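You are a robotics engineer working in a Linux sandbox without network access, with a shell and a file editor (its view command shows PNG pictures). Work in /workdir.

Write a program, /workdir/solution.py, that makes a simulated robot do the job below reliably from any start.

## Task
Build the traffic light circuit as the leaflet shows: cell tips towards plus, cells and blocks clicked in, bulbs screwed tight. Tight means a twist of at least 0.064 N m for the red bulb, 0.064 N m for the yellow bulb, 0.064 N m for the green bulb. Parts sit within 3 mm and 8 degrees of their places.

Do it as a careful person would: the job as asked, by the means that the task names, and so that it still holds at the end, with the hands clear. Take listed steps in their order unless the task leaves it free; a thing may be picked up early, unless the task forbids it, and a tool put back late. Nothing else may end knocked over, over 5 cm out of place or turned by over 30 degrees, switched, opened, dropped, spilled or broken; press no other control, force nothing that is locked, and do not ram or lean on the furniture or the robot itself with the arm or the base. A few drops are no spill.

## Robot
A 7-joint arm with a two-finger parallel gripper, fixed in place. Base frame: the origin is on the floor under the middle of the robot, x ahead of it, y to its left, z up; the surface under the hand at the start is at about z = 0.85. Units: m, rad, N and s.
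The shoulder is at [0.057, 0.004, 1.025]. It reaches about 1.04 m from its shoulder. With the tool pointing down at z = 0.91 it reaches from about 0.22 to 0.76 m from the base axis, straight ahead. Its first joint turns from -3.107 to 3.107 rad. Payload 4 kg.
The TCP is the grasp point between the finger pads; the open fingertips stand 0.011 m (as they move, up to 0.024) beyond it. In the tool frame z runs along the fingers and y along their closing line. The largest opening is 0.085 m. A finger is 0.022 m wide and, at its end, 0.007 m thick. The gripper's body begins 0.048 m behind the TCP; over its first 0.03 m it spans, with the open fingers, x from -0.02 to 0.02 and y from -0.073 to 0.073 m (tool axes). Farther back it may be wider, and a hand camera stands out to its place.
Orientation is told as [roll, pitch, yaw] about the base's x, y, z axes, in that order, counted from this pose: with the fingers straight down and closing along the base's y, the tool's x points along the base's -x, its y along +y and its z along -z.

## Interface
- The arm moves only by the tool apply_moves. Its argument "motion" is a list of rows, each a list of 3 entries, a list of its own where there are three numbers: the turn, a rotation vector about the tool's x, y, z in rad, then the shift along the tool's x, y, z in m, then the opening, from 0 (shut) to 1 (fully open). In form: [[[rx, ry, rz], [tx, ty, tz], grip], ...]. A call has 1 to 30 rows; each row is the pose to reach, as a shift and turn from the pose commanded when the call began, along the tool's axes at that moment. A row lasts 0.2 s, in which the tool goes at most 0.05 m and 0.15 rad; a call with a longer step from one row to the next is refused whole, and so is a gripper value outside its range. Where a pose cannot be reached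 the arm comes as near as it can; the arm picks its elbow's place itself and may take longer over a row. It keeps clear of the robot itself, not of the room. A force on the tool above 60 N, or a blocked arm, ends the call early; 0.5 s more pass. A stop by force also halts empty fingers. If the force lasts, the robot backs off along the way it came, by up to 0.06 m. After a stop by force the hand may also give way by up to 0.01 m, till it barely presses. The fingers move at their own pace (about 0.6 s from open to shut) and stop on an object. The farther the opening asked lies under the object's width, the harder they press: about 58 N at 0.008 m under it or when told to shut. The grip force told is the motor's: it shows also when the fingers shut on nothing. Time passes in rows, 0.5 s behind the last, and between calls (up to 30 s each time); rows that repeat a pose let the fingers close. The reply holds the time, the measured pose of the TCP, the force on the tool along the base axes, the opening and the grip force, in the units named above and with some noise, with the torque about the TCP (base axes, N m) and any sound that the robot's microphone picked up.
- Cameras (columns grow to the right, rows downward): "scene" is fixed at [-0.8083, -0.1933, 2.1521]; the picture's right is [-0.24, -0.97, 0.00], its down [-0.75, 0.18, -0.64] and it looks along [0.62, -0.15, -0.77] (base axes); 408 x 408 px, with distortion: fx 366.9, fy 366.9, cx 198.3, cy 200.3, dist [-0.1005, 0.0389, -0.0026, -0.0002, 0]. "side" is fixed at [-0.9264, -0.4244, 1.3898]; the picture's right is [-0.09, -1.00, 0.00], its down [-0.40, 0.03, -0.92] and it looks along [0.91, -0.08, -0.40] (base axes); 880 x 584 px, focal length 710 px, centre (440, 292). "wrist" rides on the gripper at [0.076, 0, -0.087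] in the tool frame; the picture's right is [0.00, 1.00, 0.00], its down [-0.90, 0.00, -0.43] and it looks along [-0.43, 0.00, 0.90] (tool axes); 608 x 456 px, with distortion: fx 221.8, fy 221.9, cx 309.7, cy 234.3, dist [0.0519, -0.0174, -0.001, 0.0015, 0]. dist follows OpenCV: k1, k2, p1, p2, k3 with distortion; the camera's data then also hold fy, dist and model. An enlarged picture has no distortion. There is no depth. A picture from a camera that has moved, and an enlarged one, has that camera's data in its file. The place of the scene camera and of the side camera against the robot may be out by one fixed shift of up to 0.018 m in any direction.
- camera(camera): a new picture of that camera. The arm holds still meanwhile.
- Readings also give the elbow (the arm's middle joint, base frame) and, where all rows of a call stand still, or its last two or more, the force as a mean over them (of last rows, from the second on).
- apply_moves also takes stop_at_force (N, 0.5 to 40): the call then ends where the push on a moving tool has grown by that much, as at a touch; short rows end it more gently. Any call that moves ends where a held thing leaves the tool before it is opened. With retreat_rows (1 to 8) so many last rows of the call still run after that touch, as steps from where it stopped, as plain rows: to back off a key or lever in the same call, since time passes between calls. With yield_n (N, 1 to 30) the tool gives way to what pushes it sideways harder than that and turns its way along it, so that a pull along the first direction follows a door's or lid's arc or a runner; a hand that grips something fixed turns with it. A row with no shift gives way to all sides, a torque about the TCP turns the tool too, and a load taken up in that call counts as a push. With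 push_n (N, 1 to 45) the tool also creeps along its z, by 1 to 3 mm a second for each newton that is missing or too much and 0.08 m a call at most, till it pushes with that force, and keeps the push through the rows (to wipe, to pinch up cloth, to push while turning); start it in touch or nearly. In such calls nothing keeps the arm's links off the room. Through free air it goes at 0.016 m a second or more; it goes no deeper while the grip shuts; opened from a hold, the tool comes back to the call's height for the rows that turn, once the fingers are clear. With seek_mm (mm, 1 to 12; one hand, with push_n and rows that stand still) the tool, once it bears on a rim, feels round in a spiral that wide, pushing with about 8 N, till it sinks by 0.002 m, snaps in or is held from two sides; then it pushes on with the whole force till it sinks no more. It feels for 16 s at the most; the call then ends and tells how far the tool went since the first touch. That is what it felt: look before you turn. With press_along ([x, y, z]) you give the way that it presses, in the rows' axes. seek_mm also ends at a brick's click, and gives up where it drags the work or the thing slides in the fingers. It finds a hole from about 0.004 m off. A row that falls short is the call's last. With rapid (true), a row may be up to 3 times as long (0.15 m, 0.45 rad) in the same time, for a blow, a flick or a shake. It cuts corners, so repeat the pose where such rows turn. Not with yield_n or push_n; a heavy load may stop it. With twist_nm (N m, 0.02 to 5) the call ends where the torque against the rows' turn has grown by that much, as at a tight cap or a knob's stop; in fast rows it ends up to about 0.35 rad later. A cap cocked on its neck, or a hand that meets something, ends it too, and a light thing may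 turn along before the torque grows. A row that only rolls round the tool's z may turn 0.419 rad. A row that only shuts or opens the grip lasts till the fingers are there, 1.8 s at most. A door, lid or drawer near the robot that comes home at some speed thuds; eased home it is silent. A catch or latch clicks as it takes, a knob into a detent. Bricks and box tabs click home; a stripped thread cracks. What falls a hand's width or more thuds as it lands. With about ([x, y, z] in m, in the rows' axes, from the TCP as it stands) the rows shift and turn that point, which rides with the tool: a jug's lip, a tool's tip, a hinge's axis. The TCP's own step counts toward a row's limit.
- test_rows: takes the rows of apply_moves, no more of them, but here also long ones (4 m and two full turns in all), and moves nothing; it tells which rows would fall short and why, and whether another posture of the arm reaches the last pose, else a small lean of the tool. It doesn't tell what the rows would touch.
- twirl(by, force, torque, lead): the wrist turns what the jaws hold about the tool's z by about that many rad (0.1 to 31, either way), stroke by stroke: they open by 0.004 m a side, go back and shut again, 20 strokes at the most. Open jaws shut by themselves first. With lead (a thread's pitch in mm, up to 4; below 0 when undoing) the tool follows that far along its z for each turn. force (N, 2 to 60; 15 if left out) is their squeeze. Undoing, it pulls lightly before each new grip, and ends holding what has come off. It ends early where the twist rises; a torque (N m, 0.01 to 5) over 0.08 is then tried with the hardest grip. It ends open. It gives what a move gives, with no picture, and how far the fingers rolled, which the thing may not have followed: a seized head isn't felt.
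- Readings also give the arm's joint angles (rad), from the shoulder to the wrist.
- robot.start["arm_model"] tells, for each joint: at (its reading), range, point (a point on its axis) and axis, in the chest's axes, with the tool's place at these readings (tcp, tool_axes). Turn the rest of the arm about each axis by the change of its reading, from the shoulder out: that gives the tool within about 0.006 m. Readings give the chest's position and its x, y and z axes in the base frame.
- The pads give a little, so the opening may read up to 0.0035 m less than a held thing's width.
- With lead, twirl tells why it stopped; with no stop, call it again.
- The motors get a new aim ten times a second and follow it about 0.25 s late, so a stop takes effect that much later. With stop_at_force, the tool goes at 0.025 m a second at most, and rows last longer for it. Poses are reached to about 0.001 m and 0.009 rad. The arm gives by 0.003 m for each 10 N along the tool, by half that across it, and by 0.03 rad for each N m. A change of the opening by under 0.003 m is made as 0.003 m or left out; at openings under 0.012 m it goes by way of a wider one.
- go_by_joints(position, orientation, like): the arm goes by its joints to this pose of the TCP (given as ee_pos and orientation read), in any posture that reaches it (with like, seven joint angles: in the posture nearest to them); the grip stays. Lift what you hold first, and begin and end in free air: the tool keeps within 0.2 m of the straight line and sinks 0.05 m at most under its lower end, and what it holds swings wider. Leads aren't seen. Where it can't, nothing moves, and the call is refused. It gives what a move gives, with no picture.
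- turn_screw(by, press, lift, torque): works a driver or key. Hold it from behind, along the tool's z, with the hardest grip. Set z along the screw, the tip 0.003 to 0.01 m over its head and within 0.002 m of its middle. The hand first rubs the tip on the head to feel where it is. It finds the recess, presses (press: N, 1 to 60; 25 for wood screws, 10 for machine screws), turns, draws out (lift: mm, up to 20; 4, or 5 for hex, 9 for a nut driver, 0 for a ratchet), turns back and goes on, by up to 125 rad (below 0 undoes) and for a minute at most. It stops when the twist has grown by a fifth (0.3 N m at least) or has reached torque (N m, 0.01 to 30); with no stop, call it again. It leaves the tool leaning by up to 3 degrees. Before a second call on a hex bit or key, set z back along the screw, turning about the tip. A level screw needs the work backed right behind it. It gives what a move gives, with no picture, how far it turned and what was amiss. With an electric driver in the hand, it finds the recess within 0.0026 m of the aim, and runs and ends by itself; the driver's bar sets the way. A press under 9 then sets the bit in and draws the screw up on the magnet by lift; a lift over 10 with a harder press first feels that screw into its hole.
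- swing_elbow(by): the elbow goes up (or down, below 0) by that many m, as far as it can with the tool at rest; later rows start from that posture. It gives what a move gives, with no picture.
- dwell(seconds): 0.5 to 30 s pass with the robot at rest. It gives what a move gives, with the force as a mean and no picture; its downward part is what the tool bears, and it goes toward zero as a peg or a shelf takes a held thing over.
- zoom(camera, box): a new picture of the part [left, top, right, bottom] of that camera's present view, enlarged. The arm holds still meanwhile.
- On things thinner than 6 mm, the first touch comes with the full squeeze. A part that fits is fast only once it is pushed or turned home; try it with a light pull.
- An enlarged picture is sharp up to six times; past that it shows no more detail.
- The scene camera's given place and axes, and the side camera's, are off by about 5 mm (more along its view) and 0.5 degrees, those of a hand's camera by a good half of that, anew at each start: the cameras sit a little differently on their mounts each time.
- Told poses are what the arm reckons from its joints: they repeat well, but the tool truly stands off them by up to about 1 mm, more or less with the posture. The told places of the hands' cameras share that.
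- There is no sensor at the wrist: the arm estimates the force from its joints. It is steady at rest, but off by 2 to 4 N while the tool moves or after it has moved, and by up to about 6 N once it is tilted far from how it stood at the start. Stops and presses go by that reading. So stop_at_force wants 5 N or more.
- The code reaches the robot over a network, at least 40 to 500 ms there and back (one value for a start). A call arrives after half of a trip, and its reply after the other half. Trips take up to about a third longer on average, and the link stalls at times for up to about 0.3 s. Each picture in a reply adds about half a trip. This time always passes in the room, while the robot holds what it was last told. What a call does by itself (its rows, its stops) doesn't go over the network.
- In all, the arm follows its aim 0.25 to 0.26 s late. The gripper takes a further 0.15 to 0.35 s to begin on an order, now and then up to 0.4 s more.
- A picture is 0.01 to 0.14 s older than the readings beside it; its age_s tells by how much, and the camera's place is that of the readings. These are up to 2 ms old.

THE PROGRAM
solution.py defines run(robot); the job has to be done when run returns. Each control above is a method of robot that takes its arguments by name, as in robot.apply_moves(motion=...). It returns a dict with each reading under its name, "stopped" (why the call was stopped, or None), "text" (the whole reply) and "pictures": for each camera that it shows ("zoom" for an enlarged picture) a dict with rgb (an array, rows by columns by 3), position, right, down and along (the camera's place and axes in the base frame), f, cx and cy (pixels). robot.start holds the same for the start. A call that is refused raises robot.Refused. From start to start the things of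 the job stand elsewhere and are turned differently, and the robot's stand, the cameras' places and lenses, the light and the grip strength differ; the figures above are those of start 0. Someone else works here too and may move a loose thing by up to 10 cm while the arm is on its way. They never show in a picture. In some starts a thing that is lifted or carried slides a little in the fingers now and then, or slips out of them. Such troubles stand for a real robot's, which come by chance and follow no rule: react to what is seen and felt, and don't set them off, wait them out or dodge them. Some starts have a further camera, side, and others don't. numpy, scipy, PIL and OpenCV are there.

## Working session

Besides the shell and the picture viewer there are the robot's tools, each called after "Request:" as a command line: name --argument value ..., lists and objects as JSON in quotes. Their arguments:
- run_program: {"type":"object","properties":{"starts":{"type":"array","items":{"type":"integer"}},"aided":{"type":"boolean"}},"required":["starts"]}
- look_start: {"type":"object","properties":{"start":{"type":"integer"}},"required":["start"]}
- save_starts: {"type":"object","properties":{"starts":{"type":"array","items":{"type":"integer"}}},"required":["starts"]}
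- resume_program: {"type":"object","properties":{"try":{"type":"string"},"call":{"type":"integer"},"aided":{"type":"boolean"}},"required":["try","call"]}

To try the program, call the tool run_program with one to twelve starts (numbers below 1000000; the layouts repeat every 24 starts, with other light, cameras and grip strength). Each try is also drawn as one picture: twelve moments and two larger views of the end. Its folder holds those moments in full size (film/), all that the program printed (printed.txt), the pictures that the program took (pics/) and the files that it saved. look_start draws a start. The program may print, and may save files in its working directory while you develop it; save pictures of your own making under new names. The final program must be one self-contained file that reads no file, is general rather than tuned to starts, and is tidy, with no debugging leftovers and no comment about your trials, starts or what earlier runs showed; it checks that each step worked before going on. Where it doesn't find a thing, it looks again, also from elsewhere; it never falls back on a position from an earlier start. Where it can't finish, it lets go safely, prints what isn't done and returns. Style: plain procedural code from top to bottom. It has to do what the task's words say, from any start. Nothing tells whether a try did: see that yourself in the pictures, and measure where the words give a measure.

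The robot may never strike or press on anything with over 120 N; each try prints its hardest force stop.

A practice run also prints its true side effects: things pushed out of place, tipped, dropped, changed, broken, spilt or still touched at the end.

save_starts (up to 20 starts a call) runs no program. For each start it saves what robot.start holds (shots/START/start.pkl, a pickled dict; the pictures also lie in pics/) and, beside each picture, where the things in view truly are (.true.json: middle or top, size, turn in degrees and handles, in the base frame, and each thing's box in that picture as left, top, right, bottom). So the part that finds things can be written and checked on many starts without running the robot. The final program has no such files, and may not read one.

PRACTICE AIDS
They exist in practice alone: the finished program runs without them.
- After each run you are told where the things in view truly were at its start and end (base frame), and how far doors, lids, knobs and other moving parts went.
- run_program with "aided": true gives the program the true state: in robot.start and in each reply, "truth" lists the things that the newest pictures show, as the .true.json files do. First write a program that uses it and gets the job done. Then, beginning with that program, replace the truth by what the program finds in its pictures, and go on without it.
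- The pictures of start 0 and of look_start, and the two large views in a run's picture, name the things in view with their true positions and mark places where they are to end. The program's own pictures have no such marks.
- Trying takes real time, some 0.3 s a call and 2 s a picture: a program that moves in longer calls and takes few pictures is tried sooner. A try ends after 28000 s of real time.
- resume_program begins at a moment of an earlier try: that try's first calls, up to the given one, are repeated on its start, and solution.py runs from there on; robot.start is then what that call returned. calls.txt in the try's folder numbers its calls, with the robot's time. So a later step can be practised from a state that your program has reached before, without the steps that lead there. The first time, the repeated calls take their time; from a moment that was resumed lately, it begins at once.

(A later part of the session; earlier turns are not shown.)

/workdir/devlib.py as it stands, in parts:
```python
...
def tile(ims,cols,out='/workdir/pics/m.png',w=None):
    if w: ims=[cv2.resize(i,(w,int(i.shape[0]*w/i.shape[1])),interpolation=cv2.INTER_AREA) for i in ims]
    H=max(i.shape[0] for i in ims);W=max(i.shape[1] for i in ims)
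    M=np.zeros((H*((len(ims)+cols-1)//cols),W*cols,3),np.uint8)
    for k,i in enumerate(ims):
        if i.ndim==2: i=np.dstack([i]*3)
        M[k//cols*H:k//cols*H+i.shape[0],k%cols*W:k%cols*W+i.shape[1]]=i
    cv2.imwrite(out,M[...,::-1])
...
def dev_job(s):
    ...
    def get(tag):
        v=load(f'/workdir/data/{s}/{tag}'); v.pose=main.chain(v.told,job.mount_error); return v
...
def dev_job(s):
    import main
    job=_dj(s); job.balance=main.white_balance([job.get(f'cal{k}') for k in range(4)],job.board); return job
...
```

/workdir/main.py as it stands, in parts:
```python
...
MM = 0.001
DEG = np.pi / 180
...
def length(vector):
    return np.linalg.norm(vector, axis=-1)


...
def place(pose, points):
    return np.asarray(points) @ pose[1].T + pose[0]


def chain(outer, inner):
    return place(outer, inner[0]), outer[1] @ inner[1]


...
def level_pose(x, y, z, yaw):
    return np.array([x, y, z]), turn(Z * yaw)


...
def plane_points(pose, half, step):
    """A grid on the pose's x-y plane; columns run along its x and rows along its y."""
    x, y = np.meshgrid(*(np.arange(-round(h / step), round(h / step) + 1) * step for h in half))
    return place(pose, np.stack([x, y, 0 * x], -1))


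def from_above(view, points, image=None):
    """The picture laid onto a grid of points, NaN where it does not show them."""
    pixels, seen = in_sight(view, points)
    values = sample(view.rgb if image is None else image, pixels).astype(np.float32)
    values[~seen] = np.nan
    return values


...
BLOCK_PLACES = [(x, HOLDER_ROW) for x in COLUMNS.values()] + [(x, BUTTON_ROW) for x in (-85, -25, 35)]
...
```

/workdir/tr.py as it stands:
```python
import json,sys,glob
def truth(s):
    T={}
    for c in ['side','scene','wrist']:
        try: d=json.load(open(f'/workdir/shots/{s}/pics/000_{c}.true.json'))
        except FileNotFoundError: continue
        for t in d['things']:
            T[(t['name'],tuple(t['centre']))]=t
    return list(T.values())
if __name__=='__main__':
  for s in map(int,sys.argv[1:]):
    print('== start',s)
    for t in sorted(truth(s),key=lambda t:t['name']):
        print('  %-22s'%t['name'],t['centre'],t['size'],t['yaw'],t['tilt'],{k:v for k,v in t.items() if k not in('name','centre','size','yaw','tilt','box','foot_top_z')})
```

View /workdir/pics/m.png

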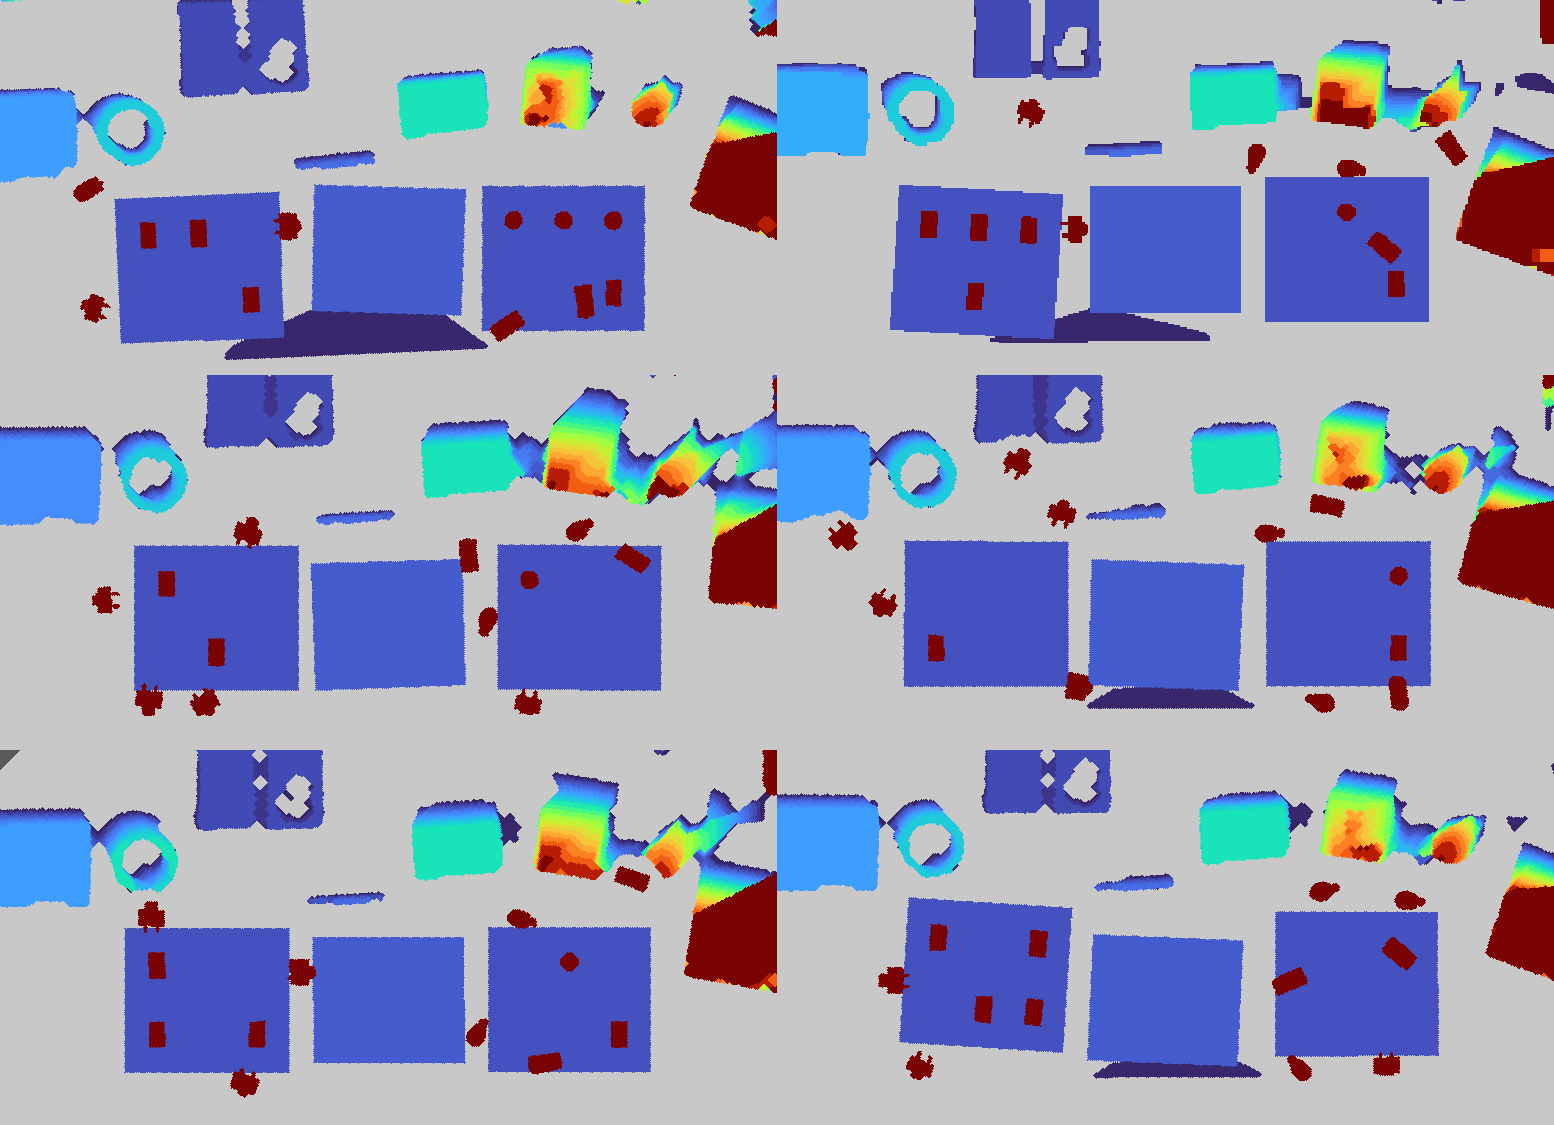

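```bash
cd /workdir && head -c 3500 runs/007_start0/printed.txt; echo; python3 - <<'E'
from devlib import *
from main import *
import tr
job=dev_job(0)
ims=[from_above(job.get(f'cal{k}'),plane_points(chain(job.board,level_pose(0,0.068,z,0)),(0.07,0.028),0.0002))[::-1] for k,z in((0,0.016),(3,0.016))]
a=cv2.imread('runs/007_start0/cell1_in.png')[...,::-1]; b=cv2.imread('runs/007_start0/cell1_done.png')[...,::-1]
tile([np.nan_to_num(i).astype(np.uint8) for i in ims]+[a,b],2)
R=[]
for s in range(24):
    b=[t for t in tr.truth(s) if t['name']=='circuit board'][0]; p=level_pose(*b['centre'],b['yaw']*DEG)
    P=place(p,np.array([[x,y,0] for x,y in BLOCK_PLACES+[(28,68),(-28,68)]])*MM); r=length(P[:,:2]-[0.06,0]); R.append((round(r.min(),2),round(r.max(),2),round(np.degrees(np.arctan2(p[0][1],p[0][0]-.06)))))
print(R)
E
```

```text
cell0 gap 0.0252 58.0
lift [0.1, -1.0, -1.4] ({}, None)
  dz 21.1 [-0.4  0.2  0.2] 
  dz 19.9 [-0.4  0.1  0.3] 
  dz 18.7 [-0.5  0.6  0.2] 
  dz 18.8 [-0.6  0.8  0.3] 
  dz 17.3 [-0.4  0.8  0.3] 
  dz 16.3 [0.1 0.8 0.3] 
  dz 15.1 [-0.4  0.1  0.6] 
  dz 15.2 [-0.7 -0.2  0.3] 
  dz 13.9 [-0.2 -0.6  0.7] 
  dz 12.6 [0.3 0.4 0.3] 
  dz 11.3 [0.2 0.4 0.1] 
  dz 10.6 [ 0.1 -1.6  0.7] 
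  dz 10.2 [ 0.2 -2.4  1.7] 
  dz 9.5 [ 0.4 -2.4  3.2] 
  dz 9.4 [ 0.3 -2.1  4. ] 
  dz 9.0 [ 0.1 -1.9  5.4] 
  dz 9.0 [-0.3 -1.5  6.2] 
  dz 8.1 [-0.2 -2.1  6.4] 
  dz 7.9 [-0.9 -1.1  9.6] 
  dz 7.9 [-0.9 -1.1  9.6] 
  dz 3.7 [-0.2 -1.9  6.2] 
  dz 3.0 [-0.1 -1.9  4.4] 
  dz 3.0 [-0.5 -1.4  6.2] 
  dz 2.9 [-0.8 -0.9  7.9] 
  dz 0.6 [-0.6 -1.1  5.8] ({'heard': 'snap'}, None)
  dz 0.6 [-1.3 -2.   7.7] 
  dz 0.6 [-1.7 -1.5  9.5] 
  dz 0.6 [-2.  -1.1 11.2] 
  dz 0.6 [-2.3 -0.6 13.1] 
  dz 0.6 [-2.6 -0.1 14.9] 
  dz 0.6 [-3.   0.3 16.7] 
  dz 0.6 [-3.3  0.8 18.5] 
  dz 0.6 [-3.6  1.3 20.3] 
  dz 0.6 [-4.   1.8 22.1] 
  dz 0.6 [-4.3  2.2 23.8] 
  dz 0.6 [-4.6  2.6 25.6] 
  dz 0.6 [-5.   3.  27.4] 
  dz 0.6 [-5.3  3.5 29.2] 
  dz 0.6 [-5.6  4.  31. ] 
  dz 0.5 [-5.9  4.4 32.8] 
[{'name': 'round cell', 'centre': [0.329, -0.394, 0.887], 'size': [0.05, 0.026, 0.026], 'yaw': -139.0, 'tilt': 1, 'foot_top_z': [0.874, 0.9]}]
cell1 gap 0.0257 57.6
lift [1.1, 1.3, -1.8] ({}, None)
  dz 20.5 [ 0.3  0.2 -0.3] 
  dz 20.5 [ 0.4  0.3 -0.4] 
  dz 19.0 [0.3 0.4 0. ] 
  dz 17.6 [0.1 0.3 0.2] 
  dz 16.4 [-0.4 -0.3 -0.4] 
  dz 16.1 [-0.4 -0.5 -0.6] 
  dz 14.9 [-0.7  0.  -0.4] 
  dz 13.9 [-1.1 -0.3  0.1] 
  dz 12.5 [-1.1  0.1  0.7] 
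  dz 11.5 [0.2 1.2 1. ] 
  dz 11.2 [1.5 2.1 2. ] 
  dz 11.1 [1.4 2.2 2.5] 
  dz 10.7 [1.4 2.6 4. ] 
  dz 10.5 [1.1 1.4 4.2] 
  dz 9.8 [1.1 2.3 6. ] 
  dz 9.2 [1.  2.2 6.5] 
  dz 9.2 [0.8 2.4 7.9] 
  dz 9.0 [0.5 2.8 9.4] 
  dz 5.2 [1.3 2.  5.7] 
  dz 4.4 [2.1 1.3 4.2] 
  dz 4.4 [1.8 1.9 6.2] 
  dz 2.4 [1.3 2.1 4.4] ({'heard': 'snap'}, None)
  dz 2.3 [0.9 2.6 6.3] 
  dz 2.3 [0.6 3.  8.1] 
  dz 2.3 [ 0.3  3.6 10. ] 
  dz 2.3 [-0.   4.2 11.7] 
  dz 2.2 [-0.3  4.7 13.5] 
  dz 2.2 [-0.6  5.3 15.4] 
  dz 2.2 [-0.9  5.8 17.2] 
  dz 2.1 [-1.3  6.3 19. ] 
  dz 2.1 [-1.8  6.6 20.8] 
  dz 2.1 [-2.2  7.  22.7] 
  dz 2.1 [-2.7  7.4 24.4] 
  dz 2.1 [-3.   7.7 26.2] 
  dz 2.1 [-3.5  8.1 28. ] 
  dz 2.1 [-3.8  8.4 29.7] 
  dz 2.1 [-4.3  8.8 31.6] 
  dz 2.0 [-3.1  8.4 33. ] 
  dz 2.0 [-3.4  8.6 34.4] 
  dz 1.4 [-3.8  8.9 36. ] 
[{'name': 'round cell', 'centre': [0.372, -0.357, 0.887], 'size': [0.05, 0.026, 0.026], 'yaw': -139.0, 'tilt': 14, 'foot_top_z': [0.871, 0.902]}]
fuse gap 0.024 57.7
lift [-1.0, -0.2, -0.3] ({}, None)
  dz 13.5 [-0.6 -0.3  0.2] 
  dz 12.5 [-0.4 -0.5  0.2] 
  dz 11.3 [-0.4 -0.7 -0.1] 
  dz 10.3 [-0.  -0.9  0.5] 
  dz 9.2 [-0.4 -0.6  0.6] 
  dz 8.2 [-0.4  0.   0.8] 
  dz 7.2 [-0.   0.2  0.4] 
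  dz 6.1 [0.3 0.  0.6] 
  dz 5.1 [ 0.8 -0.4  0.6] 
  dz 4.1 [ 1.4 -0.   0.8] 
  dz 3.4 [ 1.4 -0.2  1.1] 
  dz 3.3 [ 1.2 -0.   3.2] 
  dz 3.3 [0.9 0.5 5.4] 
  dz 3.3 [0.7 1.  7.4] 
  dz 3.2 [0.5 1.5 9.6] 
  dz 3.2 [ 0.3  2.  11.6] 
  dz 3.2 [ 0.2  2.4 13.6] 
  dz 3.1 [-0.   2.9 15.5] 
  dz 3.1 [-0.   2.9 15.6] 
  dz 3.1 [-0.2  3.3 17.7] 
  dz 1.9 [-0.7  3.9 18.8] ({'heard': 'snap'}, None)
  dz 1.9 [-1.6  4.7 21.5] 
  dz 1.8 [-1.2  4.6 22. ] 
  dz 1.8 [-2.9  5.6 24.3] 
  dz 1.8 [-1.5  5.6 26. ] 
  dz 1.8 [-3.3  6.6 28.4] 
  dz 1.8 [-1.9  6.5 30.2] 
  dz 1.8 [-2.   7.  32.2] 
  dz 1.8 [-2.2  7.5 34.2] 
  dz 1.8 [-2.4  8.  36.3] 
  dz 1.8 [-4.2  9.1 38.7] 
  dz 1.8 [-2.8
[(np.float64(0.35), np.float64(0.48), -53), (np.float64(0.43), np.float64(0.56), -50), (np.float64(0.36), np.float64(0.49), -52), (np.float64(0.31), np.float64(0.44), -8), (np.float64(0.3), np.float64(0.43), -44), (np.float64(0.36), np.float64(0.5), -13), (np.float64(0.43), np.float64(0.57), -39), (np.float64(0.3), np.float64(0.46), -54), (np.float64(0.46), np.float64(0.6), -53), (np.float64(0.35), np.float64(0.48), -43), (np.float64(0.29), np.float64(0.43), -7), (np.float64(0.45), np.float64(0.59), -37), (np.float64(0.35), np.float64(0.48), -43), (np.float64(0.36), np.float64(0.49), -44), (np.float64(0.38), np.float64(0.52), -15), (np.float64(0.36), np.float64(0.49), -58), (np.float64(0.48), np.float64(0.61), -44), (np.float64(0.4), np.float64(0.54), -36), (np.float64(0.34), np.float64(0.47), -45), (np.float64(0.44), np.float64(0.56), -48), (np.float64(0.35), np.float64(0.48), -42), (np.float64(0.33), np.float64(0.48), -16), (np.float64(0.36), np.float64(0.5), -13), (np.float64(0.33), np.float64(0.46), -51)]
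```

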